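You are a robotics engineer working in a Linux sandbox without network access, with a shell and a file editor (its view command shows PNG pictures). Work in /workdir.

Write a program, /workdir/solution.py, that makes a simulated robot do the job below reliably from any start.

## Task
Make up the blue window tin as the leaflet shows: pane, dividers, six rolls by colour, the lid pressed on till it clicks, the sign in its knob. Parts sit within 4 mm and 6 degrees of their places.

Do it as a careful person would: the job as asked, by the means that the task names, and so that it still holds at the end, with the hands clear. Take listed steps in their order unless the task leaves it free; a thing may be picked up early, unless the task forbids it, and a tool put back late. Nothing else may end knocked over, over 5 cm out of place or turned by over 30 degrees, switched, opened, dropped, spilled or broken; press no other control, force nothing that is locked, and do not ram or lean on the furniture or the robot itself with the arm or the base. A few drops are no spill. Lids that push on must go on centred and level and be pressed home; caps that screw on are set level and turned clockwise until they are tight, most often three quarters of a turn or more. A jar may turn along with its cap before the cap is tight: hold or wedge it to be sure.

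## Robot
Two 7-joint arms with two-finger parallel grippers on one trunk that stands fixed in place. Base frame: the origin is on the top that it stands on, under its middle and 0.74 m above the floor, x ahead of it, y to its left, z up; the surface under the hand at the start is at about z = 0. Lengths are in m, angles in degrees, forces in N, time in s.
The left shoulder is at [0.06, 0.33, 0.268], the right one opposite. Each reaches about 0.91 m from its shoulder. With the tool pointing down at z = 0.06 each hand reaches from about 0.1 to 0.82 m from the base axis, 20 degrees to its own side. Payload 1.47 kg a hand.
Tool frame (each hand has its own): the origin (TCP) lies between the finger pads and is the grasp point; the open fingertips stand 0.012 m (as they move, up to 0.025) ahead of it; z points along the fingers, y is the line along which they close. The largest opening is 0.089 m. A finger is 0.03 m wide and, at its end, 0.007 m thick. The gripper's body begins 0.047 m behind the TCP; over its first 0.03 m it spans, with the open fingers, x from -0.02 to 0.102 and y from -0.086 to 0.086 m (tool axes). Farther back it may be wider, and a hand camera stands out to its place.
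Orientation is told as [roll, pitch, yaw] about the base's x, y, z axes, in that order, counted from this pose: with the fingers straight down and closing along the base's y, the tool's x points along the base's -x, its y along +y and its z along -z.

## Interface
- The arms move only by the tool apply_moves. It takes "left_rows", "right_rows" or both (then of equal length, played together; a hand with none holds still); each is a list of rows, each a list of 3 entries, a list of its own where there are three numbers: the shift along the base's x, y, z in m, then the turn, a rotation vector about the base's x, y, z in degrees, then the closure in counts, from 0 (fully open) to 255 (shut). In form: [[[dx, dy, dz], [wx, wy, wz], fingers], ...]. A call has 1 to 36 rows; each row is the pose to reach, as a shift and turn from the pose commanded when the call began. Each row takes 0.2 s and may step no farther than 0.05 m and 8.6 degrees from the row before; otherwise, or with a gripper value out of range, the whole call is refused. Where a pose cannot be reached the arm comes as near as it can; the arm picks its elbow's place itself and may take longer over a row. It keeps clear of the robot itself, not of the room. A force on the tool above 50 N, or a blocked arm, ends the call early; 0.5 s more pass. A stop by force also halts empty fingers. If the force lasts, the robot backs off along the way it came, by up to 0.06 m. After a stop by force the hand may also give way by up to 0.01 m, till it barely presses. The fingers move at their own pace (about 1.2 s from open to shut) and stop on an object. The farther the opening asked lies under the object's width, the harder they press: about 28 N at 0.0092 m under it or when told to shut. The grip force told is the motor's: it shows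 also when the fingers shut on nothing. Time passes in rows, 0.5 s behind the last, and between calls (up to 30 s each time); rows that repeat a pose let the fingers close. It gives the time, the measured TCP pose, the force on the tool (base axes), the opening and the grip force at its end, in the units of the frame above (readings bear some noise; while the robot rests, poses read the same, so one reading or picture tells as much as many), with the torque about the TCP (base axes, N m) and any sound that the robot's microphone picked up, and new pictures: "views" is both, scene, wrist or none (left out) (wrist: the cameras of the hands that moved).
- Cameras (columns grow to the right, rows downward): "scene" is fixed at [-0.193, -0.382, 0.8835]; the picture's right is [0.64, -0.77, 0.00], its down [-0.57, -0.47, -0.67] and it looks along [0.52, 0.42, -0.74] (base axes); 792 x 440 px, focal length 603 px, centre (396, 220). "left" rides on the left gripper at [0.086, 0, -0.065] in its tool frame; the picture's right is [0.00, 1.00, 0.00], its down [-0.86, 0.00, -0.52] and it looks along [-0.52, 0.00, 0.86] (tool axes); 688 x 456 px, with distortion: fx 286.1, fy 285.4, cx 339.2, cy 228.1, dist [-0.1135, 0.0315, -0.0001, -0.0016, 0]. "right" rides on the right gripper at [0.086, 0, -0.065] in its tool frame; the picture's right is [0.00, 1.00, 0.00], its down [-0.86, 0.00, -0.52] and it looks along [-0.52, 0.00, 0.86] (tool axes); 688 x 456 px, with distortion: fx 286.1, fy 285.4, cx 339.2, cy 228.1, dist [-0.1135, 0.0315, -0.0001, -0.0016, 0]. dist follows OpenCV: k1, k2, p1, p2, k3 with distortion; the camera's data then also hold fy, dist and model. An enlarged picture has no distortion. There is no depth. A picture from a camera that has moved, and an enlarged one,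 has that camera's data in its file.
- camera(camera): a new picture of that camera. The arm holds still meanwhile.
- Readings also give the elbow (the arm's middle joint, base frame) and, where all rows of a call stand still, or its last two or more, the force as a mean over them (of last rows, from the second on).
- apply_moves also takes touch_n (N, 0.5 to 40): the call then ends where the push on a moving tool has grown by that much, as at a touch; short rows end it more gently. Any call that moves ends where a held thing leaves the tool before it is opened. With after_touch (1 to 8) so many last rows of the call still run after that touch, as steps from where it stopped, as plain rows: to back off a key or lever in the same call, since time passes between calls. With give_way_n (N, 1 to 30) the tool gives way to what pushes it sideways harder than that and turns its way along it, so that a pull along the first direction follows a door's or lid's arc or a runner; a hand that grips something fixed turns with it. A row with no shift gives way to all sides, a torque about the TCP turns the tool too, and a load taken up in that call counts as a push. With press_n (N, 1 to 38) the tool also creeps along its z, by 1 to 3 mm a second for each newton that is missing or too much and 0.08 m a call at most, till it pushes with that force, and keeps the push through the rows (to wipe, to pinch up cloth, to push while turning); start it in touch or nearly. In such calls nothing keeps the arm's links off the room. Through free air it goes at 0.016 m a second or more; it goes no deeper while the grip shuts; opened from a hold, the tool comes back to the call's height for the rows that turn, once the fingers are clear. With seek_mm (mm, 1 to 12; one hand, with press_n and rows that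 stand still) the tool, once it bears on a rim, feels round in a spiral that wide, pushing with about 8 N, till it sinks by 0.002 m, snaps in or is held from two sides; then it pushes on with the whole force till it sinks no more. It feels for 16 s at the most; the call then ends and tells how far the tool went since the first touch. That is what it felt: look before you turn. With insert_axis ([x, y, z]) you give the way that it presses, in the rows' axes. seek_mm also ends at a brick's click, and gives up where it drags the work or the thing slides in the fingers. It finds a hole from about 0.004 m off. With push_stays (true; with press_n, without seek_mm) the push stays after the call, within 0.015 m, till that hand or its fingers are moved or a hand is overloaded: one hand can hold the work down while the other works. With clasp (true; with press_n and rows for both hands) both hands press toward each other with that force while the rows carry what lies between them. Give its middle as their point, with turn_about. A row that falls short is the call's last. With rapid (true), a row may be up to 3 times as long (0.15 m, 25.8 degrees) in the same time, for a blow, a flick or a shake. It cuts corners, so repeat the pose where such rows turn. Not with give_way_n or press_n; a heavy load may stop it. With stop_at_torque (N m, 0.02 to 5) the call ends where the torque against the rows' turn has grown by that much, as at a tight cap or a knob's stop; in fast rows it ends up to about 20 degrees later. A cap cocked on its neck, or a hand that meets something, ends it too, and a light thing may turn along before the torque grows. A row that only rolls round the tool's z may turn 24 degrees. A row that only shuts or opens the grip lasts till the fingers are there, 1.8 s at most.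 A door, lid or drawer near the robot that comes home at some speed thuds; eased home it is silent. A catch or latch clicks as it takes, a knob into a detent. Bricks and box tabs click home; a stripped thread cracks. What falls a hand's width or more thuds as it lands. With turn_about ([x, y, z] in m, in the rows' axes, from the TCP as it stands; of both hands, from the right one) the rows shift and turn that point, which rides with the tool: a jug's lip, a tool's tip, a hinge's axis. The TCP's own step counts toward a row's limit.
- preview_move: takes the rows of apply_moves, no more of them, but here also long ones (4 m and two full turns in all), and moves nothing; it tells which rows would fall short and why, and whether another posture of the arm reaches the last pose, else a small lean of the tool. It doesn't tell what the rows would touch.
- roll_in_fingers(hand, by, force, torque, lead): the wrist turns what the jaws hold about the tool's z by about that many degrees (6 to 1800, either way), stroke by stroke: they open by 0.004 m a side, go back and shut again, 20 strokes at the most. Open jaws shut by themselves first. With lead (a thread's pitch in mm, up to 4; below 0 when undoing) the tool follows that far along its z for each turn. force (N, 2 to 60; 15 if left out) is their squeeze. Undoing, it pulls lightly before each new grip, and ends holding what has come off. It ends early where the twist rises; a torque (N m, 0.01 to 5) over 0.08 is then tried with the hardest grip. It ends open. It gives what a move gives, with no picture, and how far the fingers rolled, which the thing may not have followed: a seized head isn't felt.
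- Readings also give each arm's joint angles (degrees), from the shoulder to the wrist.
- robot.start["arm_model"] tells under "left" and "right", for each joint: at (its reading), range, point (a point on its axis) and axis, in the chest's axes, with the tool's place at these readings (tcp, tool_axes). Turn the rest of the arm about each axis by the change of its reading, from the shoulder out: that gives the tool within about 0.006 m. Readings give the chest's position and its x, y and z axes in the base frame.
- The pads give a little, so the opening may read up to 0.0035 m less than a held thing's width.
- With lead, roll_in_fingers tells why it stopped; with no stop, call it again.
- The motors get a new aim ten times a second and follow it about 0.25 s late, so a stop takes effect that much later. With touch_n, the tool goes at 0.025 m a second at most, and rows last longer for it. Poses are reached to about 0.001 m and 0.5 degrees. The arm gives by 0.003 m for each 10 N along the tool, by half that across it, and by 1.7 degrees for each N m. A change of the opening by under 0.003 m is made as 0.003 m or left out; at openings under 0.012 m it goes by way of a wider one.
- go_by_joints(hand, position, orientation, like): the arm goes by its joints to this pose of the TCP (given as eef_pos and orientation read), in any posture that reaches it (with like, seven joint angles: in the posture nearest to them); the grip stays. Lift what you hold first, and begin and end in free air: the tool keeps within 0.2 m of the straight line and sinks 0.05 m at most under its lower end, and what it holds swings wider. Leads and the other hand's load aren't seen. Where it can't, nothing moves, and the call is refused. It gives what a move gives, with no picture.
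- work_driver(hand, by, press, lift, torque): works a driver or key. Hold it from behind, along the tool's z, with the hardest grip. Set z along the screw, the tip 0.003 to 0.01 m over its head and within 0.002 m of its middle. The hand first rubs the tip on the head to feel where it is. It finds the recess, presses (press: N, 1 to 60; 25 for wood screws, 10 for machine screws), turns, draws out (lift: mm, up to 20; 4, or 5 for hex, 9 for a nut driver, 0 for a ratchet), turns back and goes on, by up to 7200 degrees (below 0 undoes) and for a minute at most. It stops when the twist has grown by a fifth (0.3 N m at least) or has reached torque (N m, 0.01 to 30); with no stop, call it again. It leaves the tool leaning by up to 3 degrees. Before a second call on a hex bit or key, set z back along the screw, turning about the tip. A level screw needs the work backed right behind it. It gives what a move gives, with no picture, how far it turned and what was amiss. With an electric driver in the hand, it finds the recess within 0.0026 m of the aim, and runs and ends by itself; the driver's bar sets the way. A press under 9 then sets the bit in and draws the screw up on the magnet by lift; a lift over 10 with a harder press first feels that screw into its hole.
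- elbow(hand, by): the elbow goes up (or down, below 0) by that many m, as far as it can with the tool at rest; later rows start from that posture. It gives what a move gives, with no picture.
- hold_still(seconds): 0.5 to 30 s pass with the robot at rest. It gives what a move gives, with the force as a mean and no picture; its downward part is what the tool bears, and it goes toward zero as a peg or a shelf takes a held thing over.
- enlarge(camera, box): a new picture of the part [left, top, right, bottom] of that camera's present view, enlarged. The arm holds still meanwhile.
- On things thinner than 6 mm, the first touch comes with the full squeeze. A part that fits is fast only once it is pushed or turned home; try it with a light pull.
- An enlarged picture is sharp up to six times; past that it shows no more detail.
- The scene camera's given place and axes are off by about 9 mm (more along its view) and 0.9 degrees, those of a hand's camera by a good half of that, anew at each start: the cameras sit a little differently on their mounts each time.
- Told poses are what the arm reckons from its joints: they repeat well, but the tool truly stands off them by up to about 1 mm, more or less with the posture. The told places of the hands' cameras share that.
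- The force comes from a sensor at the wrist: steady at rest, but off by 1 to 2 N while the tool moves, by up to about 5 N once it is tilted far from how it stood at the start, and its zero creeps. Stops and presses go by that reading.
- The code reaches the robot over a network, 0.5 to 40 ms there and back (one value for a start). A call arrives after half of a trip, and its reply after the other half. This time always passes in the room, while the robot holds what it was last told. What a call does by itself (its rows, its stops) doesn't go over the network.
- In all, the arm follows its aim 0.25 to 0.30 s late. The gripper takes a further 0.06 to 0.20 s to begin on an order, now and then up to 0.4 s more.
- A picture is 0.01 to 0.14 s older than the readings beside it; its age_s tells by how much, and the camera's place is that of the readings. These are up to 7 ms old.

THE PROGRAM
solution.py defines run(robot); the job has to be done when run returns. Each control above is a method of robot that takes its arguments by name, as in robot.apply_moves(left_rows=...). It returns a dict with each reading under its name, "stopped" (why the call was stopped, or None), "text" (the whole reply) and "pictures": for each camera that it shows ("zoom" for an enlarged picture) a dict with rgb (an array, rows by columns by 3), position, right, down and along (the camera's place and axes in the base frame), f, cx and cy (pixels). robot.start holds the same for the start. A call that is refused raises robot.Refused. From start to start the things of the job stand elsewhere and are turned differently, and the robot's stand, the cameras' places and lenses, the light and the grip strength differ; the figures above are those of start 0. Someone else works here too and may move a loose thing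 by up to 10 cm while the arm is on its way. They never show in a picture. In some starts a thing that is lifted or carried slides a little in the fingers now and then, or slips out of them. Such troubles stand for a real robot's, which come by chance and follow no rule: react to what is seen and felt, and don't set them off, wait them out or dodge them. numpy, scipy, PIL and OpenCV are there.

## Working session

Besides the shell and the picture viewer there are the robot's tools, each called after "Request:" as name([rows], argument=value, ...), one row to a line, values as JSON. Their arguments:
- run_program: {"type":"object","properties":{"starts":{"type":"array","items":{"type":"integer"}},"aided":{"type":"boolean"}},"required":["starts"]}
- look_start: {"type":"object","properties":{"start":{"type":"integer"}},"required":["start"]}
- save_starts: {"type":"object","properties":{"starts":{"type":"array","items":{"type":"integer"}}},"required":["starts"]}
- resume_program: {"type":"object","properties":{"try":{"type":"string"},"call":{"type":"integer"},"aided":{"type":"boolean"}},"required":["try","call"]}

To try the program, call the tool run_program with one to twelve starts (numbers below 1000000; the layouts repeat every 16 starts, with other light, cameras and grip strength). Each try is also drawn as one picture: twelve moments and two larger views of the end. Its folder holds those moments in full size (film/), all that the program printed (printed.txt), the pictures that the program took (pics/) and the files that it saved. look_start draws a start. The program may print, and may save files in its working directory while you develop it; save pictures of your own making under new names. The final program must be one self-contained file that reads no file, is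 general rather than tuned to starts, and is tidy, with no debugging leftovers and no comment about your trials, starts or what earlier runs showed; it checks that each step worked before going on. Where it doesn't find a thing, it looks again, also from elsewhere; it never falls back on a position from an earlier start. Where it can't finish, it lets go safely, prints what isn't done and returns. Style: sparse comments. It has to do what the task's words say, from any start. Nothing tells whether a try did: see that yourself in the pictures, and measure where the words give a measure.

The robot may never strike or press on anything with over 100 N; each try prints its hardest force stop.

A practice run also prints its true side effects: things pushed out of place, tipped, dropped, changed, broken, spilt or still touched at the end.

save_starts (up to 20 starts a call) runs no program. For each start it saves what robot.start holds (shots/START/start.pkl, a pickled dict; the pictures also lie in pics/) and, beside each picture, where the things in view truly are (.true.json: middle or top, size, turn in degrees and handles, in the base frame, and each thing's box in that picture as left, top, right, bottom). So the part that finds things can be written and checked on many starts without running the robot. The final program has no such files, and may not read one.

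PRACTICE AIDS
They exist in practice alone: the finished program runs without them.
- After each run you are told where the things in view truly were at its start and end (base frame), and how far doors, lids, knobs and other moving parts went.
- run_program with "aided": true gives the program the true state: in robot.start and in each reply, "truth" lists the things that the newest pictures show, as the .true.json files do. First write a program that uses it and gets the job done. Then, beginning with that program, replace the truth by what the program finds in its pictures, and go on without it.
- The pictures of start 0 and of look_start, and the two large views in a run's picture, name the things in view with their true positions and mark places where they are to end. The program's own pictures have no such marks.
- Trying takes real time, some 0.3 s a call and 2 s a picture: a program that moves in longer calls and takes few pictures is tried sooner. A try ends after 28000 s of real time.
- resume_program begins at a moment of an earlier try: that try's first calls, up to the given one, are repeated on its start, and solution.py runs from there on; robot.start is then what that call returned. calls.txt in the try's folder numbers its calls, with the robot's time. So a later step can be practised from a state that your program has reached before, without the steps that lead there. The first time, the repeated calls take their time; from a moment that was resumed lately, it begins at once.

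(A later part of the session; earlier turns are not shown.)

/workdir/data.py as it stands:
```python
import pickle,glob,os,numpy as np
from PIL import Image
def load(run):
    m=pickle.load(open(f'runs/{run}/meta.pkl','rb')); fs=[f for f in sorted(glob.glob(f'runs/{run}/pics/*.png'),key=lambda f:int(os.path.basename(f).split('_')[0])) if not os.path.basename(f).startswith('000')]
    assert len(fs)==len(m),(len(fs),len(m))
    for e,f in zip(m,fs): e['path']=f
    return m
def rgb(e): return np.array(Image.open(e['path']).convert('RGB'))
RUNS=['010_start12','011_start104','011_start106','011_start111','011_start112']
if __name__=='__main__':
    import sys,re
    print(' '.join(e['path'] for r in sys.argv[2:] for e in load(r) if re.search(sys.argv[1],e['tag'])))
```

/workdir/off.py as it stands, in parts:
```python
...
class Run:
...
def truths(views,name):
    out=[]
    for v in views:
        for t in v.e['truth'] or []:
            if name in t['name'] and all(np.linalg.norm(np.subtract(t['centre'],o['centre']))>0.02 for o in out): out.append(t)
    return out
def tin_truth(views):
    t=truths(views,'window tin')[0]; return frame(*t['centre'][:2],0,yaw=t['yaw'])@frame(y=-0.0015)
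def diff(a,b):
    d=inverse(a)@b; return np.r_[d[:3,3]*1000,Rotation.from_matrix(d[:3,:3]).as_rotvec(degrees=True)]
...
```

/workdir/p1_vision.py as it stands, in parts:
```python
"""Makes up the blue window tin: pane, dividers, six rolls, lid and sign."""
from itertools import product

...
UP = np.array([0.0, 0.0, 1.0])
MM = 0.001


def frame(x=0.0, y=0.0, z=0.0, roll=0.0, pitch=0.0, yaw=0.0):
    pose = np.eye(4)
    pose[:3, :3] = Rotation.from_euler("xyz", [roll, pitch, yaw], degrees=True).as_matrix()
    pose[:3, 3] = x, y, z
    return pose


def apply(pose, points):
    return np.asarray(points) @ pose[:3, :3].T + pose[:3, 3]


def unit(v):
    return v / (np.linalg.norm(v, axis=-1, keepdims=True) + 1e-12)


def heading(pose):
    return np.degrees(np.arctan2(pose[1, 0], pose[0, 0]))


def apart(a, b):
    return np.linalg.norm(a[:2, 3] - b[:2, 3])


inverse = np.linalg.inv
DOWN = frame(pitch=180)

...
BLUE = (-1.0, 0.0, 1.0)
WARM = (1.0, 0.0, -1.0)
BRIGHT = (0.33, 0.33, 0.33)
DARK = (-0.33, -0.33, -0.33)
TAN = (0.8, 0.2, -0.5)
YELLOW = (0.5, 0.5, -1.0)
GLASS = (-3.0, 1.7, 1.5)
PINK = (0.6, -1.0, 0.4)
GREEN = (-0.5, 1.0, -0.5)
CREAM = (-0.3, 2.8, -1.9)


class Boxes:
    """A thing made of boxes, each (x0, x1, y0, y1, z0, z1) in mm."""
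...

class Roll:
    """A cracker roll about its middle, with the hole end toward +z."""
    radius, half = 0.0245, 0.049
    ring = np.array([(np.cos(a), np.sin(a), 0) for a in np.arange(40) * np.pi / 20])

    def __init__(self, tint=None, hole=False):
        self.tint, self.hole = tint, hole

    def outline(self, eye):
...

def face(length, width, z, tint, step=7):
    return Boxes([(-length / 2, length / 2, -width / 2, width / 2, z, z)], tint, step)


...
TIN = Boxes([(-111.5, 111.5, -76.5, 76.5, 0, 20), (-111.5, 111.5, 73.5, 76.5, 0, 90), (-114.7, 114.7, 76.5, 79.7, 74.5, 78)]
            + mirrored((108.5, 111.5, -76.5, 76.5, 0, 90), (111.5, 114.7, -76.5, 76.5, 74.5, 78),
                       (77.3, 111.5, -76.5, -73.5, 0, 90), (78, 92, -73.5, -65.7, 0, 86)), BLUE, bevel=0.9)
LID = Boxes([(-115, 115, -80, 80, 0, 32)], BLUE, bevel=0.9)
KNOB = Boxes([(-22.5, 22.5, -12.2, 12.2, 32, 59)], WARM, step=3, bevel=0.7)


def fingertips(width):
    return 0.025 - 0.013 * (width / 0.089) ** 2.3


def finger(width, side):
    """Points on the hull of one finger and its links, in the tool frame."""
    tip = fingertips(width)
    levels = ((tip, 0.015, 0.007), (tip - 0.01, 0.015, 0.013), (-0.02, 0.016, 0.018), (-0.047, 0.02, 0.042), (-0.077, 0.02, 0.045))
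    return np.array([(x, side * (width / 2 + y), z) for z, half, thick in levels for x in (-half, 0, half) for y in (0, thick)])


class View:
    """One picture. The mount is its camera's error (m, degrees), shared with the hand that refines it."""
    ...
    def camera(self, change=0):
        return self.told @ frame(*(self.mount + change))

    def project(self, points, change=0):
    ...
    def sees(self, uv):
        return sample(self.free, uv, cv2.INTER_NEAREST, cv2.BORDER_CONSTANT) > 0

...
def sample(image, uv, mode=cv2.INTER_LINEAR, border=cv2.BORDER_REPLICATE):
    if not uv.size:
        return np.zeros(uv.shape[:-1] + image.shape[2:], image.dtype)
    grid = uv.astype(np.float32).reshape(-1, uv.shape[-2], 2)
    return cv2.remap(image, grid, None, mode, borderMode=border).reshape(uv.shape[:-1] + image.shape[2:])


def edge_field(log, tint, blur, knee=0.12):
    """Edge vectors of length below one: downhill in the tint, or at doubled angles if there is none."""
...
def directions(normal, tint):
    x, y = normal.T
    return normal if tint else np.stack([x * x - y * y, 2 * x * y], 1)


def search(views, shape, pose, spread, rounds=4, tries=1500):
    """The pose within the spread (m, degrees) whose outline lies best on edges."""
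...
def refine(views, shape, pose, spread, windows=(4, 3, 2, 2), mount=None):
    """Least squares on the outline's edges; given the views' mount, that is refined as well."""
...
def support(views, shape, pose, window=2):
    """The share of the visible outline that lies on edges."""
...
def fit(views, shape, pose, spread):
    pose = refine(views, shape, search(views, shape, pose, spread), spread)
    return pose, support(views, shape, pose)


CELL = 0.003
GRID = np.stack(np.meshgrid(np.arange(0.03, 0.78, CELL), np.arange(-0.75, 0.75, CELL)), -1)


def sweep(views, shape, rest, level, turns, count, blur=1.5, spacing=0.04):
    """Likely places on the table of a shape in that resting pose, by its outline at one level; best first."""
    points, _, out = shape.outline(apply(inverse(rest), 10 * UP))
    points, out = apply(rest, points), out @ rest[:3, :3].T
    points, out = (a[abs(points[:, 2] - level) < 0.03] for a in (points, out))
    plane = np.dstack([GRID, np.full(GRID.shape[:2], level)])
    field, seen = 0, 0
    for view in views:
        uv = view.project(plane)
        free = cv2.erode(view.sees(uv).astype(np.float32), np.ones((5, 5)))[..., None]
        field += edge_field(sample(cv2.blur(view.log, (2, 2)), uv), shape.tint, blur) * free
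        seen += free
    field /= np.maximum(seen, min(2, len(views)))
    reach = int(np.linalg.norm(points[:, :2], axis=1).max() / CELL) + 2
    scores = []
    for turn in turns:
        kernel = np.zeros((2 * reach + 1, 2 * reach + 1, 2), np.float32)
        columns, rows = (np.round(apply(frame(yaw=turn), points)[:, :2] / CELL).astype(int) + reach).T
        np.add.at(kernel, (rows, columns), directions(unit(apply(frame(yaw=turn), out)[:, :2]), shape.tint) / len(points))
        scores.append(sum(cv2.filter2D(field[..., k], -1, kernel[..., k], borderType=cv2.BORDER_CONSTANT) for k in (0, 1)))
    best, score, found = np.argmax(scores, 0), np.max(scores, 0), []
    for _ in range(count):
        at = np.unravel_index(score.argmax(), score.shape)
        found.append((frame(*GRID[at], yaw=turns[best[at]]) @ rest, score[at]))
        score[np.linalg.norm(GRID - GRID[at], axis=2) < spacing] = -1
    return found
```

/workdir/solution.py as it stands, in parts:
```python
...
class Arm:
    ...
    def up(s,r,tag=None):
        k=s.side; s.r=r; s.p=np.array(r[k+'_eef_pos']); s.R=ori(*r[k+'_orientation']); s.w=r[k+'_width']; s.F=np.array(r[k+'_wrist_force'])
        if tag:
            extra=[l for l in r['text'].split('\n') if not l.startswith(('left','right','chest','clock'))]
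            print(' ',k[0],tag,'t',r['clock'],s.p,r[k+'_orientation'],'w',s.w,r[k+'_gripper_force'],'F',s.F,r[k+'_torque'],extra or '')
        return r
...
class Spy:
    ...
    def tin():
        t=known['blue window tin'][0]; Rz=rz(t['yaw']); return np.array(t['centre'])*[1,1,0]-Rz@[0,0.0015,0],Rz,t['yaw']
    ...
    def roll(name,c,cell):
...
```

```bash
cd /workdir
python3 - <<'E'
s=open('p1_vision.py').read()
# ---- shapes
a=s.index('class Roll:'); b=s.index('def face(')
s=s[:a]+'''class Cylinder:
    """A cracker roll about its middle, with its axis along z."""
    radius, half = 0.0245, 0.049
    ring = np.array([(np.cos(a), np.sin(a), 0) for a in np.arange(40) * np.pi / 20])

    def __init__(self, tint):
        self.tint = tint

    def outline(self, eye):
        facing, parts = self.ring @ eye > self.radius, []
        for side in (-1, 1):
            on_end = side * eye[2] > self.half
            rim = self.ring[facing != on_end]
            parts.append((self.radius * rim + side * self.half * UP, np.cross(UP, rim), rim if on_end else side * UP + 0 * rim))
            if np.linalg.norm(eye[:2]) > 2 * self.radius:
                a = np.arctan2(eye[1], eye[0]) + side * np.arccos(self.radius / np.linalg.norm(eye[:2]))
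                out = np.tile([np.cos(a), np.sin(a), 0], (20, 1))
                parts.append((self.radius * out + np.linspace(-0.045, 0.045, 20)[:, None] * UP, UP + 0 * out, out))
        return map(np.concatenate, zip(*parts))

    def distance(self, points):
        d = np.stack([np.hypot(points[:, 0], points[:, 1]) - self.radius, abs(points[:, 2]) - self.half], 1)
        return np.linalg.norm(np.maximum(d, 0), axis=1) + np.minimum(d.max(1), 0)


class RollEnd(Cylinder):
    """The rim and the hole of a roll's upper end."""

    def outline(self, eye):
        out = np.r_[self.ring, self.ring[::2]]
        radius = np.repeat([self.radius, 0.0085], [40, 20])[:, None]
        return radius * out + self.half * UP, np.cross(UP, out), out


'''+s[b:]
s=s.replace("CREAM = (-0.3, 2.8, -1.9)\n","").replace("YELLOW = (0.5, 0.5, -1.0)","YELLOW = (-1.0, 1.6, -0.6)").replace("WARM = (1.0, 0.0, -1.0)\n","")
s=s.replace('''LID = Boxes([(-115, 115, -80, 80, 0, 32)], BLUE, bevel=0.9)
KNOB = Boxes([(-22.5, 22.5, -12.2, 12.2, 32, 59)], WARM, step=3, bevel=0.7)
''','''ROLL_END = RollEnd(None)
''')
a=s.index('def sweep(')
s=s[:a]+'''def sweep(views, shape, rest, level, turns, count, avoid=(), blur=1.5):
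    """Likely places on the table of a shape in that resting pose, by its outline at one level; best first."""
    points, _, out = shape.outline(apply(inverse(rest), 10 * UP))
    points, out = apply(rest, points), out @ rest[:3, :3].T
    points, out = (a[abs(points[:, 2] - level) < 0.03] for a in (points, out))
    field, seen = 0, 0
    for view in views:
        uv = view.project(GRID + level * UP)
        free = cv2.erode(view.sees(uv).astype(np.float32), np.ones((5, 5)))[..., None]
        field += edge_field(sample(cv2.blur(view.log, (2, 2)), uv), shape.tint, blur) * free
        seen += free
    field /= np.maximum(seen, 2)
    reach = int(np.linalg.norm(points[:, :2], axis=1).max() / CELL) + 2
    scores = []
    for turn in turns:
        kernel = np.zeros((2 * reach + 1, 2 * reach + 1, 2), np.float32)
        columns, rows = (np.round(apply(frame(yaw=turn), points)[:, :2] / CELL).astype(int) + reach).T
        np.add.at(kernel, (rows, columns), directions(unit(apply(frame(yaw=turn), out)[:, :2]), shape.tint) / len(points))
        scores.append(sum(cv2.filter2D(field[..., k], -1, kernel[..., k], borderType=cv2.BORDER_CONSTANT) for k in (0, 1)))
    best, score, found = np.argmax(scores, 0), np.max(scores, 0), []
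    for thing in avoid:
        score[thing.distance(GRID.reshape(-1, 3) + 0.02 * UP).reshape(score.shape) < 0.018] = -1
    for _ in range(count):
        at = np.unravel_index(score.argmax(), score.shape)
        found.append(frame(*GRID[at], yaw=turns[best[at]]) @ rest)
        score[np.linalg.norm(GRID - GRID[at], axis=2) < 0.035] = -1
    return found


def best_fit(views, shape, guesses, spread):
    return max((fit(views, shape, pose, spread) for pose in guesses), key=lambda found: found[1], default=(None, 0))


def colour_of(views, pose):
    ring, values = Cylinder.ring[::4], []
    for view in views:
        eye = (inverse(pose) @ view.camera())[:3, 3]
        if abs(unit(eye)[2]) > 0.7:
            points = 0.017 * ring + np.sign(eye[2]) * Cylinder.half * UP
        else:
            points = Cylinder.radius * unit(eye * [1, 1, 0]) + np.r_[-0.04:-0.015:5j, 0.015:0.04:5j][:, None] * UP
        uv = view.project(apply(pose, points))
        values += list(sample(view.log, uv)[view.sees(uv)] @ GREEN)
    green = np.median(values or [0])
    return "green" if green > 0.22 else "pink" if green < -0.22 else "white"


def crinkles(view, pose):
    """How rough a roll's end is along its radii: the open end is crinkled, the folded one smooth."""
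    points = np.arange(0.005, 0.0215, MM)[:, None, None] * Cylinder.ring + Cylinder.half * UP
    shade = sample(cv2.GaussianBlur(view.log @ np.float32(BRIGHT), (0, 0), 1.5), view.project(apply(pose, points)))
    return np.median(abs(np.diff(shade, axis=0)))
'''
s=s.replace("GRID = np.stack(np.meshgrid(np.arange(0.03, 0.78, CELL), np.arange(-0.75, 0.75, CELL)), -1)","GRID = np.stack(np.meshgrid(np.arange(0.03, 0.69, CELL), np.arange(-0.69, 0.75, CELL), 0), -1)[:, :, 0]")
s=s.replace('''inverse = np.linalg.inv
''','''def tilt_of(pose):
    return np.degrees(np.arccos(min(pose[2, 2], 1)))


def turn_between(a, b):
    return Rotation.from_matrix(b[:3, :3] @ a[:3, :3].T).as_rotvec(degrees=True)


def levelled(pose):
    return frame(*pose[:3, 3], yaw=heading(pose))


def at_height(pose, z):
    return frame(z=z - pose[2, 3]) @ pose


inverse = np.linalg.inv
''')
s+='''

class Trouble(Exception):
    """A step did not go as it should."""


class Unreachable(Trouble):
    """The arm did not get to a pose."""


class Thing:
    def __init__(self, name, shape, body=None, pose=None):
        self.name, self.shape, self.body, self.pose = name, shape, body or shape, pose

    def distance(self, points):
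        return self.body.distance(apply(inverse(self.pose), points))


class Part(Thing):
    """A thing that goes into the tin. Its seat is its pose in the tin's frame."""
    turns, tilts = (0, 180), (0, 15, -15, 25, -25, 35, -35)
    placed, tries, lying = False, 0, False

    def hold(self, tilt=0):
        """The tool's pose in the part's frame, leaning about the line along which the fingers close."""
        tip, sin, cos = fingertips(self.thickness), np.sin(np.radians(tilt)), np.cos(np.radians(tilt))
        z = self.top - self.depth + tip * cos + 0.011 * abs(sin)
        return frame(x=(tip - 0.008) * sin, z=z) @ DOWN @ frame(pitch=tilt)


class Plate(Part):
    thickness, depth, opening, squeeze, release = 0.003, 0.02, 0.022, 0.0, 0.016
    spread = [0.01, 0.004, 0.003, 3, 1, 2]

    def __init__(self, name, length, height, tint, seat):
        super().__init__(name, Boxes([(-length / 2, length / 2, -1.5, 1.5, 14, height)], tint, step=4))
        self.edge = face(length, 3, height, tint, step=4)
        self.top, self.size, self.seat = height * MM, length / 2 * MM + 0.02, seat


class Roll(Part):
    thickness, depth, opening, squeeze, release = 0.05, 0.019, 0.064, 0.04, 0.055
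    top, size, turns = Cylinder.half, 0.08, range(0, 360, 20)

    def __init__(self, colour, x, y):
        super().__init__(colour + " roll", ROLL_END, Cylinder(TINTS[colour]))
        self.colour, self.seat = colour, frame(x, y, FLOOR + self.top)

    def set_pose(self, pose):
        self.pose, self.lying = pose, pose is not None and tilt_of(pose) > 45
        self.shape = self.body if self.lying else ROLL_END
        self.spread = [0.004, 0.012, 0.012, 10, 2, 0] if self.lying else [0.012, 0.012, 0.006, 0, 0, 0]


class Lid(Part):
    thickness, depth, opening, squeeze, release = 0.024, 0.023, 0.045, 0.0, 0.04
    top, size, seat = 0.059, 0.15, frame(z=0.0785)
    spread = [0.008, 0.008, 0.005, 4, 4, 3]

    def __init__(self):
        lid = (-115, 115, -80, 80, 0, 31.5)
        super().__init__("lid", Boxes([lid], BLUE, bevel=0.9), Boxes([lid, (-23, 23, -12, 12, 0, 59)], BLUE))


CAMERA, SIGHT = np.array([0.086, 0, -0.065]), np.array([-0.518, 0, 0.855])
HOUSING = np.array(list(product((0.04, 0.07, 0.102), (-0.025, 0.025), (-0.047, -0.11)))
                   + list(product((-0.04, 0.04), (-0.045, 0.045), (-0.09, -0.15, -0.21))))


def viewpoint(point, yaw, distance):
    tool = frame(yaw=yaw) @ DOWN
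    return frame(*(point - apply(tool, CAMERA + distance * SIGHT))) @ tool


class Hand:
    def __init__(self, robot, side):
        self.robot, self.side, self.sign = robot, side, 1 if side == "right" else -1
        model, chest = robot.start["arm_model"][side], np.array(robot.start["chest position"])
        self.zero, self.limits = np.radians(model["at"]), np.radians(model["range"])
        self.points, self.axes = np.array(model["point"]) + chest, unit(np.array(model["axis"]))
        self.home = np.eye(4)
        self.home[:3, :3], self.home[:3, 3] = np.array(model["tool_axes"]).T, np.array(model["tcp"]) + chest
        self.column = np.array([0.06, -0.33 * self.sign])
        self.mount, self.closure, self.load, self.refused = np.zeros(6), 0, None, []
        self.read(robot.start)
        self.aim = self.pose

    def forward(self, joints):
        chain, points, axes = np.eye(4), [], []
        turns = Rotation.from_rotvec(self.axes * (joints - self.zero)[:, None]).as_matrix()
        for point, axis, turn in zip(self.points, self.axes, turns):
            points.append(apply(chain, point))
            axes.append(chain[:3, :3] @ axis)
            link = np.eye(4)
            link[:3, :3], link[:3, 3] = turn, point - turn @ point
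            chain = chain @ link
        return chain @ self.home, np.array(points), np.array(axes)

    def joints(self, pose):
        """Joint angles for the pose with the elbow up, or None if it is out of reach."""
        x, y = pose[:2, 3] - self.column
        azimuth = np.degrees(np.arctan2(y, x))
        yaw = np.degrees(np.arctan2(-pose[0, 1], pose[1, 1]))
        joints = np.radians([self.sign * azimuth, -20, 0, 130, 0, 75, self.sign * (180 - (yaw - azimuth) % 360)])
        free = [0, 1, 3, 4, 5, 6]
        for _ in range(30):
            tool, points, axes = self.forward(joints)
            error = np.r_[pose[:3, 3] - tool[:3, 3], 0.3 * np.radians(turn_between(tool, pose))]
            if np.linalg.norm(error) < 1e-4:
                joints[6] = (joints[6] + np.pi) % (2 * np.pi) - np.pi
                inside = np.minimum(joints - self.limits[:, 0], self.limits[:, 1] - joints).min() > np.radians(2)
                return np.degrees(joints) if inside else None
            slope = np.c_[np.cross(axes, tool[:3, 3] - points), 0.3 * axes].T[:, free]
            step = np.linalg.solve(slope.T @ slope + 1e-5 * np.eye(6), slope.T @ error)
            joints[free] += step * min(1, 0.4 / abs(step).max())
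        return None

    def cost(self, pose, width, things, margin=0.012):
        """How awkward a pose is: by the joints, and by the room left to the robot and to the things."""
        if any(apart(pose, bad) < 0.02 and np.linalg.norm(turn_between(pose, bad)) < 6 for bad in self.refused):
            return np.inf
        joints = self.joints(pose)
        if joints is None:
            return np.inf
        hull = apply(pose, np.r_[finger(width, -1), finger(width, 1), HOUSING])
        gaps = [np.linalg.norm(hull[:, :2] - axis, axis=1) - radius
                for axis, radius in ((self.column, 0.06), (self.column * [1, -1], 0.12), (0, 0.06))]
        gaps += [0.68 - hull[:, 0], hull[:, 2] + 0.008] + [thing.distance(hull) for thing in things]
        crowding = sum((max(margin - gap.min(), 0) / 0.006) ** 2 for gap in gaps)
        return crowding + (joints[6] / 130) ** 4 + np.sum((pose[:2, 3] - self.column) ** 2) / 0.25

    def read(self, reply):
        self.pose = frame(*reply[self.side + "_eef_pos"], *reply[self.side + "_orientation"]) @ DOWN
        self.width = reply[self.side + "_width"]
        if self.load and self.width < (self.load.thickness + self.load.squeeze) / 2 - 0.0005:
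            part, self.load, self.aim = self.load, None, self.pose
            raise Trouble(f"the {part.name} is not in the fingers")
        return reply

    def rows(self, rows, **options):
        rows = [[list(map(float, shift)), list(map(float, turn)), self.closure] for shift, turn in rows]
        return self.read(self.robot.apply_moves(**{self.side + "_rows": rows}, **options))

    def stay(self, count, **options):
        return self.rows(np.zeros((count, 2, 3)), **options)

    def grip(self, width):
        closure = float(255 * (1 - width / OPEN))
        if closure != self.closure:
            self.closure = closure
            self.stay(3)

    def move(self, goal, step=0.03, **options):
        """Goes in a straight line; tells whether something stopped it."""
        for _ in range(2):
            count = None
            while count is None or count > 36:
                shift, turn = goal[:3, 3] - self.aim[:3, 3], turn_between(self.aim, goal)
                count = int(max(np.linalg.norm(shift) / step, np.linalg.norm(turn) / 6)) + 1
                rows = np.arange(1, min(count, 36) + 1)[:, None, None] / count * np.array([shift, turn])
                if self.rows(rows, **options)["stopped"]:
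                    self.aim = self.pose
                    return True
                self.aim = self.aim.copy()
                self.aim[:3, :3] = Rotation.from_rotvec(rows[-1, 1], degrees=True).as_matrix() @ self.aim[:3, :3]
                self.aim[:3, 3] += rows[-1, 0]
            if np.linalg.norm(self.pose[:3, 3] - goal[:3, 3]) < 0.003:
                return False
            self.aim = self.pose
        self.refused.append(goal)
        raise Unreachable(f"the {self.side} hand falls short")

    def rise(self, z):
        if self.pose[2, 3] < z - 0.003:
            self.move(at_height(self.aim, z))

    def travel(self, goal):
        """Goes by the joints, doing any turning well ahead of the arms' columns."""
        joints = self.joints(goal)
        if joints is None:
            raise Unreachable(f"the {self.side} hand cannot reach that far")
        legs = [(goal, joints)]
        if np.linalg.norm(turn_between(self.pose, goal)) > 20:
            for end in (goal, self.pose):
                ahead = frame(x=0.3 - end[0, 3]) @ end
                there, via = self.joints(end), self.joints(ahead)
                if end[0, 3] < 0.27 and there is not None and via is not None and abs(via - there).max() < 90:
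                    legs.insert(0, (ahead, via))
        for pose, like in legs:
            angles = Rotation.from_matrix((pose @ DOWN)[:3, :3]).as_euler("xyz", degrees=True)
            try:
                reply = self.robot.go_by_joints(hand=self.side, position=pose[:3, 3].tolist(),
                                                orientation=angles.tolist(), like=like.tolist())
            except self.robot.Refused:
                self.refused.append(goal)
                raise Unreachable(f"the {self.side} arm has no way there") from None
            stopped = self.read(reply)["stopped"]
            self.aim = self.pose if stopped else pose
            if stopped:
                raise Trouble(stopped)

    def look(self, point=None, zoom=1):
        self.read(self.robot.hold_still(seconds=0.5))
        if point is None:
            picture = self.robot.camera(camera=self.side)["pictures"][self.side]
        else:
            lens = self.robot.start["pictures"][self.side]
            ray = apply(inverse(self.pose), point) - CAMERA
            offset = np.array([ray[1], ray @ np.cross(SIGHT, [0, 1, 0])]) / (ray @ SIGHT)
            size = np.array(lens["rgb"].shape[1::-1])
            half = size / 2 / zoom
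            middle = np.clip([lens["cx"], lens["cy"]] + lens["f"] * offset, half, size - half)
            box = np.r_[middle - half, middle + half].astype(int).tolist()
            picture = self.robot.enlarge(camera=self.side, box=box)["pictures"]["zoom"]
        return View(picture, self.mount, self.pose, self.width)


SURVEY = {"right": ((0.42, -0.34, 90, 0), (0.46, -0.4, 180, 22), (0.46, -0.12, 180, 22), (0.42, -0.24, 270, 0)),
          "left": ((0.34, 0.16, 90, 0), (0.38, 0.14, 180, 22), (0.38, 0.4, 180, 22), (0.34, 0.36, 260, 0))}
WIGGLE = ((0, 0), (-1, 0), (1, 0), (-2, 0), (2, 0), (0, -1.5), (0, 1.5), (-3, 0), (3, 0))
CARRY = 0.24


class Job:
    def __init__(self, robot):
        self.hands = Hand(robot, "right"), Hand(robot, "left")
        self.tin = Thing("tin", TIN, pose=frame(0.3, 0.05))
        self.leaflet = Thing("leaflet", Boxes([(-210, 210, 0, 300, 0, 0)], BRIGHT), Boxes([(-210, 210, 0, 300, -170, 0)], BRIGHT))
        self.board = Thing("board", face(250, 250, 8, DARK))
        self.pane = Plate("pane", 170, 84, GLASS, frame(0, -0.0709, FLOOR))
        self.long = Plate("long divider", 214, 56, TAN, frame(0, 0.0041, FLOOR))
        self.shorts = [Plate("short divider", 136, 56, TAN, frame(x, 0.0041, FLOOR, yaw=90)) for x in (-0.0361, 0.0361)]
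        self.rolls = [Roll(colour, x, y) for colour, x in zip(TINTS, (-0.0723, 0, 0.0723)) for y in (0.0391, -0.031)]
        self.lid = Lid()
        self.sign = Plate("sign", 70, 55, YELLOW, frame(z=0.1235))
        self.parts = [self.pane, self.long, *self.shorts, *self.rolls, self.lid, self.sign]
        self.parked, self.reviewer, self.surveys = set(), None, 0

    def other(self, hand):
        return self.hands[hand is self.hands[0]]

    def things(self, without=None):
        return [thing for thing in (self.tin, self.leaflet, *self.parts) if thing.pose is not None and thing is not without]

    def park(self, hand):
        """Puts the hand aside, facing the tin."""
        if hand not in self.parked:
            hand.rise(CARRY)
            x, y = self.tin.pose[:2, 3]
            hand.travel(frame(max(x, 0.3), y - 0.38 * hand.sign, 0.4, yaw=90 * hand.sign) @ DOWN)
            if not hand.load:
                hand.grip(OPEN)
            self.parked.add(hand)

    def use(self, hand):
        self.park(self.other(hand))
        self.parked.discard(hand)

    # Finding things

    def overview(self):
        """Pictures of the whole table, from other places each time."""
        views, round_ = [], self.surveys % 3
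        self.surveys += 1
        for hand in self.hands:
            if not hand.load:
                self.use(hand)
                hand.grip(OPEN)
                for x, y, yaw, tilt in SURVEY[hand.side]:
                    shift = (0, -0.05, 0.04)[round_]
                    with suppress(Unreachable):
                        hand.travel(frame(x + shift, y + shift * hand.sign / 2, 0.37, yaw=yaw + 400 * shift) @ DOWN @ frame(pitch=tilt))
                        views.append(hand.look())
        return views

    def around(self, hand, point, size, count=3):
        """Close pictures of a point from several sides."""
        self.use(hand)
        hand.rise(0.2)
        if not hand.load:
            hand.grip(OPEN)
        x, y = point[:2] - hand.column
        views, azimuth = [], np.degrees(np.arctan2(y, x))
        for k, wanted in enumerate(np.linspace(300, 60, count)):
            options = []
            for turn, farther in product(range(-60, 61, 20), (0, 0.06, 0.12)):
                distance = 0.28 + 0.04 * (k % 2) + farther
                pose = viewpoint(point, azimuth + wanted + turn, distance)
                cost = hand.cost(pose, OPEN, self.things(), 0.03) + (turn / 25) ** 2 + farther / 0.04
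                options.append((cost, distance, pose))
            for cost, distance, pose in sorted(options, key=lambda option: option[0])[:3]:
                with suppress(Unreachable):
                    if cost < 30:
                        hand.travel(pose)
                        views.append(hand.look(point, max(0.75 * distance / size, 1.4)))
                    break
        if len(views) < 2:
            raise Trouble("there is no way to a close look")
        return views

    def tin_guess(self, views):
        return sweep(views, face(223, 153, 90, BLUE), np.eye(4), 0.09, range(0, 180, 4), 3, blur=2)

    def calibrate(self, hand, guess):
        """Finds the tin and, from its known shape, how the hand's camera sits on its mount."""
        views, results = self.around(hand, apply(guess, 0.06 * UP), 0.135, 4), []
        spread = [0.012, 0.012, 0, 0, 0, 4]
        for flip in (0, 180):
            hand.mount[:] = 0
            pose = search(views, TIN, guess @ frame(yaw=flip), spread)
            pose = refine(views, TIN, pose, spread, (16, 12, 8, 5, 3, 2, 2), hand.mount)
            results.append((support(views, TIN, pose), pose, hand.mount.copy()))
        score, pose, mount = max(results, key=lambda result: result[0])
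        if score > 0.6:
            self.tin.pose, hand.mount[:] = pose, mount
        else:
            hand.mount[:] = 0
        return score > 0.6

    def begin(self):
        for _ in range(3):
            views = self.overview()
            for guess in self.tin_guess(views):
                if self.calibrate(self.hands[1], guess) and self.calibrate(self.hands[0], self.tin.pose):
                    self.parked.clear()
                    return self.find_parts(views)
        raise Trouble("the tin is not to be found")

    def find_tin(self, views):
        guesses = [guess @ frame(yaw=flip) for guess in self.tin_guess(views) for flip in (0, 180)]
        pose, score = best_fit(views, TIN, guesses, [0.01, 0.01, 0, 0, 0, 4])
        if score > 0.4:
            self.set_tin(pose)

    def set_tin(self, pose):
        for part in self.parts:
            if part.placed:
                part.pose = pose @ inverse(self.tin.pose) @ part.pose
        if apart(pose, self.tin.pose) > 0.02:
            self.parked.clear()
        self.tin.pose = pose

    def find_parts(self, views):
        shape = self.leaflet.shape
        guesses = sweep(views, shape, frame(z=0.005, roll=60), 0, range(-130, -49, 2), 10)
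        pose, score = best_fit(views, shape, guesses, [0.03, 0.004, 0.004, 0, 0, 0])
        if score > 0.55:
            self.leaflet.pose = pose
        for part in self.parts:
            if not part.placed and not any(hand.load is part for hand in self.hands):
                part.pose = None
        if self.lid.pose is None:
            guesses = sweep(views, face(230, 160, 38, BLUE), frame(z=0.005), 0.04, range(0, 180, 4), 3, [self.tin])
            pose, score = best_fit(views, self.lid.shape, guesses, self.lid.spread)
            self.lid.pose = pose if score > 0.4 else None
        self.find_plates(views)
        self.find_rolls(views)

    def find_plates(self, views):
        guesses = sweep(views, self.board.shape, np.eye(4), 0.008, range(0, 90, 3), 2, [self.tin])
        self.board.pose, _ = best_fit(views, self.board.shape, guesses, [0.005, 0.005, 0, 0, 0, 3])
        rails = [self.board.pose @ frame(yaw=turn) @ frame(y=y, z=0.008) for turn in (0, 90) for y in np.linspace(-0.1, 0.1, 5)]
        for plate in (self.sign, self.long, *self.shorts, self.pane):
            if plate.pose is None:
                pose, score = best_fit(views, plate.shape, rails, [0.045, 0.003, 0, 0, 0, 1])
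                if score > 0.45:
                    plate.pose = pose
                    rails = [rail for rail in rails if abs(rail[:3, 0] @ pose[:3, 0]) > 0.7 and abs((inverse(pose) @ rail)[1, 3]) > 0.02]

    def find_rolls(self, views):
        def take(found, colour=None):
            for pose, score in sorted(found, key=lambda item: -item[1]):
                seen = colour_of(views, pose)
                wanted = [roll for roll in self.rolls if roll.pose is None and roll.colour == seen]
                core = apply(pose, np.linspace(-0.03, 0.03, 5)[:, None] * UP)
                if wanted and score > 0.45 and colour in (None, seen) and all(t.distance(core).min() > 0.017 for t in self.things()):
                    wanted[0].set_pose(pose)

        guesses = sweep(views, ROLL_END, frame(z=0.053), 0.102, [0], 8, self.things(), blur=1)
        standing = [fit(views, ROLL_END, pose, [0.004, 0.004, 0.005, 0, 0, 0]) for pose in guesses]
        take([(pose, score) for pose, score in standing if score > 0.62])
        for colour in reversed(TINTS):
            if any(roll.pose is None for roll in self.rolls if roll.colour == colour):
                shape = Cylinder(TINTS[colour])
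                guesses = sweep(views, shape, frame(z=0.027, pitch=90), 0.027, range(0, 180, 10), 20, self.things() + [self.board])
                take([fit(views, shape, pose, [0.004, 0.008, 0.015, 10, 0, 0]) for pose in guesses], colour)

    def survey(self):
        views = self.overview()
        self.find_tin(views)
        self.find_parts(views)
        self.reviewer = None

    def inspect(self, hand, part):
        """Measures where the part is from close by."""
        point = apply(part.pose, 0 * UP if part.lying else 0.6 * part.top * UP)
        views = self.around(hand, point, part.size)
        pose, score = fit(views, part.shape, part.pose, part.spread)
        if score < 0.5 or isinstance(part, Roll) and colour_of(views, pose) != part.colour:
            part.pose = None
            raise Trouble(f"the {part.name} is not where it was")
        part.pose = levelled(pose) if tilt_of(pose) < 1.5 else pose

    def review(self, hand, fresh=None):
        """Measures the tin and checks the part just put in, and the rolls that stand in it."""
        for again in (False, True):
            height = 0.11 if self.lid.placed else 0.06
            views = self.around(hand, apply(self.tin.pose, height * UP), 0.135)
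            pose, score = fit(views, TIN, self.tin.pose, [0.006, 0.006, 0, 0, 0, 3])
            if score > (0.3 if self.lid.placed else 0.5):
                break
            if again:
                raise Trouble("the tin is not to be found")
            self.survey()
        self.set_tin(pose)
        self.reviewer = hand
        for part in self.parts:
            if part.placed and (part is fresh or part is self.lid or part in self.rolls and not self.lid.placed):
                self.check(views, part)

    def check(self, views, part):
        shape = part.edge if isinstance(part, Plate) and part is not self.sign else part.shape
        spread = [0.008, 0.008, 0.004, 0, 0, 0] if part in self.rolls else [0.003, 0.004, 0.004, 3, 1, 1]
        if shape is not part.shape:
            spread[0] = spread[3] = 0
        seat = self.seat(part)
        pose, score = fit(views, shape, seat, spread)
        error = inverse(seat) @ pose
        part.pose = pose if score > 0.4 else None
        part.placed = score > 0.4 and np.linalg.norm(error[:3, 3]) < 0.0025 and tilt_of(error) < 3

    def seat(self, part):
        if part is self.sign and self.lid.placed:
            return at_height(levelled(self.lid.pose), part.seat[2, 3])
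        return self.tin.pose @ part.seat

    # Handling things

    def ease(self, hand, part, pose, width):
        things = self.things(without=part)
        return hand.cost(pose, width, things) + (0 if hand.joints(at_height(pose, CARRY)) is not None else np.inf)

    def seats(self, hand, part, hold):
        poses = [self.seat(part) @ frame(yaw=turn) for turn in (0, 180)]
        return sorted(((self.ease(hand, part, pose @ hold, part.release), pose) for pose in poses), key=lambda option: option[0])

    def plan(self, part, hands=None):
        """The easiest way to take the part to its seat: the hand, the hold and the part's pose for that hold."""
        options = []
        for hand in hands or self.hands:
            if part.lying:
                pose = frame(*part.pose[:3, 3], yaw=np.degrees(np.arctan2(part.pose[1, 2], part.pose[0, 2])))
                for turn, lean in product((0, 180), (0, 12, -12, 24, -24)):
                    tool = pose @ frame(roll=lean) @ frame(z=0.008, yaw=turn) @ DOWN
                    cost = self.ease(hand, part, tool, 0.06) + (lean / 15) ** 2
                    options.append((cost, hand, inverse(part.pose) @ tool, part.pose))
                continue
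            for tilt in part.tilts:
                hold = part.hold(tilt)
                placing = self.seats(hand, part, hold)[0][0] + (tilt / 12) ** 2
                if placing < min((option[0] for option in options), default=np.inf):
                    for pose in (part.pose @ frame(yaw=turn) for turn in part.turns):
                        options.append((placing + self.ease(hand, part, pose @ hold, part.opening), hand, hold, pose))
        cost, *way = min(options, key=lambda option: option[0], default=[np.inf])
        if cost == np.inf:
            raise Trouble(f"the {part.name} is out of reach")
        return way

    def pick(self, hand, part, hold, pose):
        grasp = pose @ hold
        hand.travel(at_height(grasp, CARRY))
        hand.grip(0.06 if part.lying else part.opening)
        hand.move(frame(z=0.07 if part.lying else 0.045) @ grasp, touch_n=8)
        view = hand.look()
        if support([view], part.shape, part.pose, 4) < 0.3:
            raise Trouble(f"the {part.name} has been moved")
        if hand.move(grasp, step=0.002, touch_n=6):
            raise Trouble(f"the fingers met something beside the {part.name}")
        hand.grip(part.squeeze)
        hand.load = part
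        hand.stay(1)
        if abs(hand.width - part.thickness) > 0.004:
            hand.load = None
            raise Trouble(f"the {part.name} is askew in the fingers")
        self.origin = grasp
        hand.rise(CARRY)

    def hand_over(self, giver, roll):
        """The other hand takes a roll that was lying by its open end."""
        taker, sign = self.other(giver), giver.sign
        middle = frame(0.35, 0, 0.3, roll=-45 * sign)
        offers = [frame(*middle[:3, 3], 0, -45 * end, 90 * end * sign) @ DOWN @ frame(z=-0.008) for end in (1, -1)]
        take = frame(*middle[:3, 3], 0, -45, -90 * sign) @ DOWN
        middle[:3, :3] = (take @ DOWN)[:3, :3]
        self.parked.discard(taker)
        self.origin = None

        def show(offer, distance=0.15):
            giver.travel(offer)
            taker.travel(take @ frame(z=-distance))
            return taker.look(apply(middle, roll.top * UP), 2.5)

        roughness = []
        for offer in offers:
            view = show(offer)
            pose, _ = fit([view], ROLL_END, middle, [0.012, 0.012, 0, 0, 0, 0])
            roughness.append(crinkles(view, pose))
            taker.travel(take @ frame(z=-0.26))
        views = [show(offers[np.argmax(roughness)])]
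        taker.grip(0.07)
        taker.move(take @ frame(z=-0.095))
        views.append(taker.look())
        pose, score = fit(views, ROLL_END, middle, [0.012, 0.012, 0.004, 0, 0, 0])
        if score < 0.4:
            raise Trouble("the roll is not seen in the other hand")
        hold = roll.hold()
        taker.move(pose @ frame(z=0.035) @ hold)
        if taker.move(pose @ hold, step=0.002, touch_n=5):
            raise Trouble("the hands met")
        taker.grip(roll.squeeze)
        taker.load = roll
        taker.stay(1)
        giver.load = None
        giver.grip(0.07)
        giver.move(giver.aim @ frame(z=-0.08))
        roll.set_pose(pose @ frame(roll=45 * sign))
        roll.lying, roll.shape = False, ROLL_END
        self.park(giver)
        return taker, hold

    def tin_in_place(self, watcher):
        view = watcher.look(apply(self.tin.pose, 0.05 * UP), 2.5)
        pose, score = fit([view], TIN, self.tin.pose, [0.004, 0.004, 0, 0, 0, 2])
        return score > 0.3 and apart(pose, self.tin.pose) < 0.003

    def lower(self, hand, seat, hold, slack, height=0.0):
        """Feels the part down to that height over its seat, trying a little to the sides where it catches."""
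        for x, y in WIGGLE:
            goal = seat @ frame(x * MM, y * MM, height) @ hold
            hand.move(at_height(goal, hand.pose[2, 3] + 0.003), touch_n=8)
            if not hand.move(goal, step=MM, touch_n=3) or hand.pose[2, 3] - goal[2, 3] < slack:
                return
            hand.move(frame(z=0.003) @ hand.aim)
        raise Trouble(f"the {hand.load.name} catches on something")

    def let_go(self, hand):
        part, hand.load = hand.load, None
        hand.grip(part.release)
        hand.rise(CARRY)

    def press_lid(self, hand):
        heard = ""
        for force in (12, 25, 38):
            heard += hand.stay(8, press_n=force, insert_axis=[0, 0, -1])["text"]
        hand.aim = hand.pose
        if "snap" not in heard and "click" not in heard:
            raise Trouble("the lid has not clicked")

    def set_in(self, hand, part, hold):
        for again in (False, True):
            seat = self.seats(hand, part, hold)[0][1]
            hand.travel(at_height(seat @ hold, CARRY + 0.02 * (part is self.sign)))
            if again or self.tin_in_place(self.other(hand)):
                break
            self.review(self.other(hand))
            self.use(hand)
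        clear = {self.lid: 0.03, self.sign: 0.03}.get(part, 0.102)
        hand.move(seat @ frame(z=clear) @ hold)
        if part in self.shorts:
            # Its back end runs close by the wall, and the fingers must stay over the long divider.
            self.lower(hand, frame(*-0.002 * self.tin.pose[:3, 1]) @ seat, hold, 0, 0.075)
            self.lower(hand, seat, hold, 0.004, part.depth + 0.002)
        elif part in self.rolls:
            self.lower(hand, seat, hold, 0.02, 0.003)
        else:
            self.lower(hand, seat, hold, 0.013 if part in (self.lid, self.sign) else 0.03, -0.003)
        if part is self.lid:
            self.press_lid(hand)
        self.let_go(hand)
        part.pose, part.placed = seat, True

    def put(self, part):
        if part.pose is None:
            self.survey()
            if part.pose is None:
                raise Trouble(f"the {part.name} is not to be found")
        hand = self.plan(part)[0]
        if self.reviewer is not hand and part not in self.rolls:
            self.review(hand)
        self.inspect(hand, part)
        hand, hold, pose = self.plan(part, [hand])
        self.pick(hand, part, hold, pose)
        if part.lying:
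            hand, hold = self.hand_over(hand, part)
        self.set_in(hand, part, hold)
        self.review(hand, part)

    def recover(self):
        """Sets down whatever is held and lifts the hands clear."""
        for hand in self.hands:
            with suppress(Trouble):
                if hand.load and self.origin is not None:
                    hand.rise(CARRY)
                    hand.travel(at_height(self.origin, CARRY))
                    hand.move(frame(z=0.04) @ self.origin, touch_n=5)
                    self.lower(hand, self.origin, np.eye(4), 0.01)
                    self.let_go(hand)
            with suppress(Trouble):
                if not hand.load and hand.pose[2, 3] < CARRY - 0.01:
                    hand.grip(min(hand.width + 0.01, OPEN))
                    hand.rise(CARRY)

    def work(self):
        self.begin()
        while todo := [part for part in self.parts if not part.placed]:
            part = todo[0]
            part.tries += 1
            try:
                self.put(part)
            except Trouble as trouble:
                print(f"{part.name}: {trouble}")
                self.recover()
            if part.tries >= 6 and not part.placed:
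                break


def run(robot):
    job = Job(robot)
    try:
        job.work()
    except Trouble as trouble:
        print(trouble)
    for hand in job.hands:
        with suppress(Trouble):
            job.park(hand)
    undone = [part.name for part in job.parts if not part.placed]
    print("Not done: " + ", ".join(undone) if undone else "The tin is made up.")
'''
s=s.replace("from itertools import product","from contextlib import suppress\nfrom itertools import product").replace("MM = 0.001\n","MM = 0.001\nOPEN = 0.089\nFLOOR = 0.004\n").replace("GREEN = (-0.5, 1.0, -0.5)\n",'GREEN = (-0.5, 1.0, -0.5)\nTINTS = {"white": BRIGHT, "pink": PINK, "green": GREEN}\n')
open('main.py','w').write(s)
E
cat > t11.py <<'E'
from off import *
import main
class R: start=pickle.load(open('shots/4/start.pkl','rb'))
def err(part,T):
    if part.pose is None: return 'NONE'
    c=apply(part.pose,UP*(0 if isinstance(part,Roll) else part.top/2)); t=min(T,key=lambda t:np.linalg.norm(t['centre']-c))
    return '%s'%((c-t['centre'])*1000).round(0).astype(int)+('L' if part.lying else '')
for n in data.RUNS:
    r=Run(n); vs=r.views('survey'); j=Job(R); t0=time.time(); j.find_tin(vs); j.find_parts(vs)
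    print(n,'%.0fs'%(time.time()-t0),'tin',diff(tin_truth(vs),j.tin.pose).round(1),'leaf',j.leaflet.pose is not None and j.leaflet.pose[:2,3],truths(vs,'leaflet')[0]['centre'])
    print('   ',*[p.name[:5]+err(p,truths(vs,p.name.replace(' roll',' cracker'))) for p in j.parts])
E
python3 t11.py
```

```text
010_start12 21s tin [-0.1  1.9  0.   0.   0.   0.4] leaf [0.51 0.06] [0.605, 0.071, 0.133]
    pane[0 0 0] long [0 0 0] short[-1  0  0] short[-1  0  0] white[-1 -1 -2] white[-1 -3 -2]L pink [ 0 -2 -1] pink [-2 -3 -4]L green[ 0 -1 -2] green[-1 -1 -1] lid[-1 -1  2] sign[ 0  0 -1]
011_start104 15s tin [ 0.7  0.   0.   0.   0.  -0.6] leaf [ 0.55 -0.04] [0.648, -0.041, 0.133]
    pane[1 0 0] long [1 0 0] short[ 1 -1  0] short[-1  0  0] white[ 0  1 -3] white[ 0 -2 -3]L pink [ 1  0 -3] pink [ 0  0 -3] green[ 1  1 -2] green[ 0  0 -2] lid[0 0 0] sign[ 1 -1 -1]
011_start106 16s tin [ 0.7 -0.7  0.   0.   0.  -0.4] leaf [0.53 0.2 ] [0.627, 0.192, 0.133]
    pane[2 0 0] long [2 0 0] short[2 1 0] short[2 0 0] white[ 1  1 -2] white[ 1  0 -3]L pink [ 1  0 -1] pink [ 0  2 -3] green[ 0  1 -1] green[-2  0 -1]L lid[-1  2 -1] sign[ 4 -1 -1]
011_start111 15s tin [ 2.1 -0.4  0.   0.   0.   0.2] leaf [0.55 0.04] [0.65, 0.04, 0.133]
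    pane[ 1 -1  0] long [0 0 0] short[ 1 -2  0] short[-2 -1  0] white[-1  1 -4] white[ 1  1 -4] pink [ 0  1 -3] pink [-1 -1 -2]L green[ 0  1 -4] green[-1  1 -3] lid[-2  0  1] sign[-1  0 -1]
011_start112 14s tin [ 1.4  1.   0.   0.   0.  -0.7] leaf False [0.628, 0.136, 0.133]
    pane[ 1 -1  0] long [1 0 0] short[0 0 0] short[ 2 -3  0] white[-1  0 -2] white[ 0  1 -3] pink [-1  0 -2] pink [-1 -1 -5]L green[-1  0 -2] green[-1  0 -2] lid[-4 -2 -3] sign[ 1  0 -1]
```

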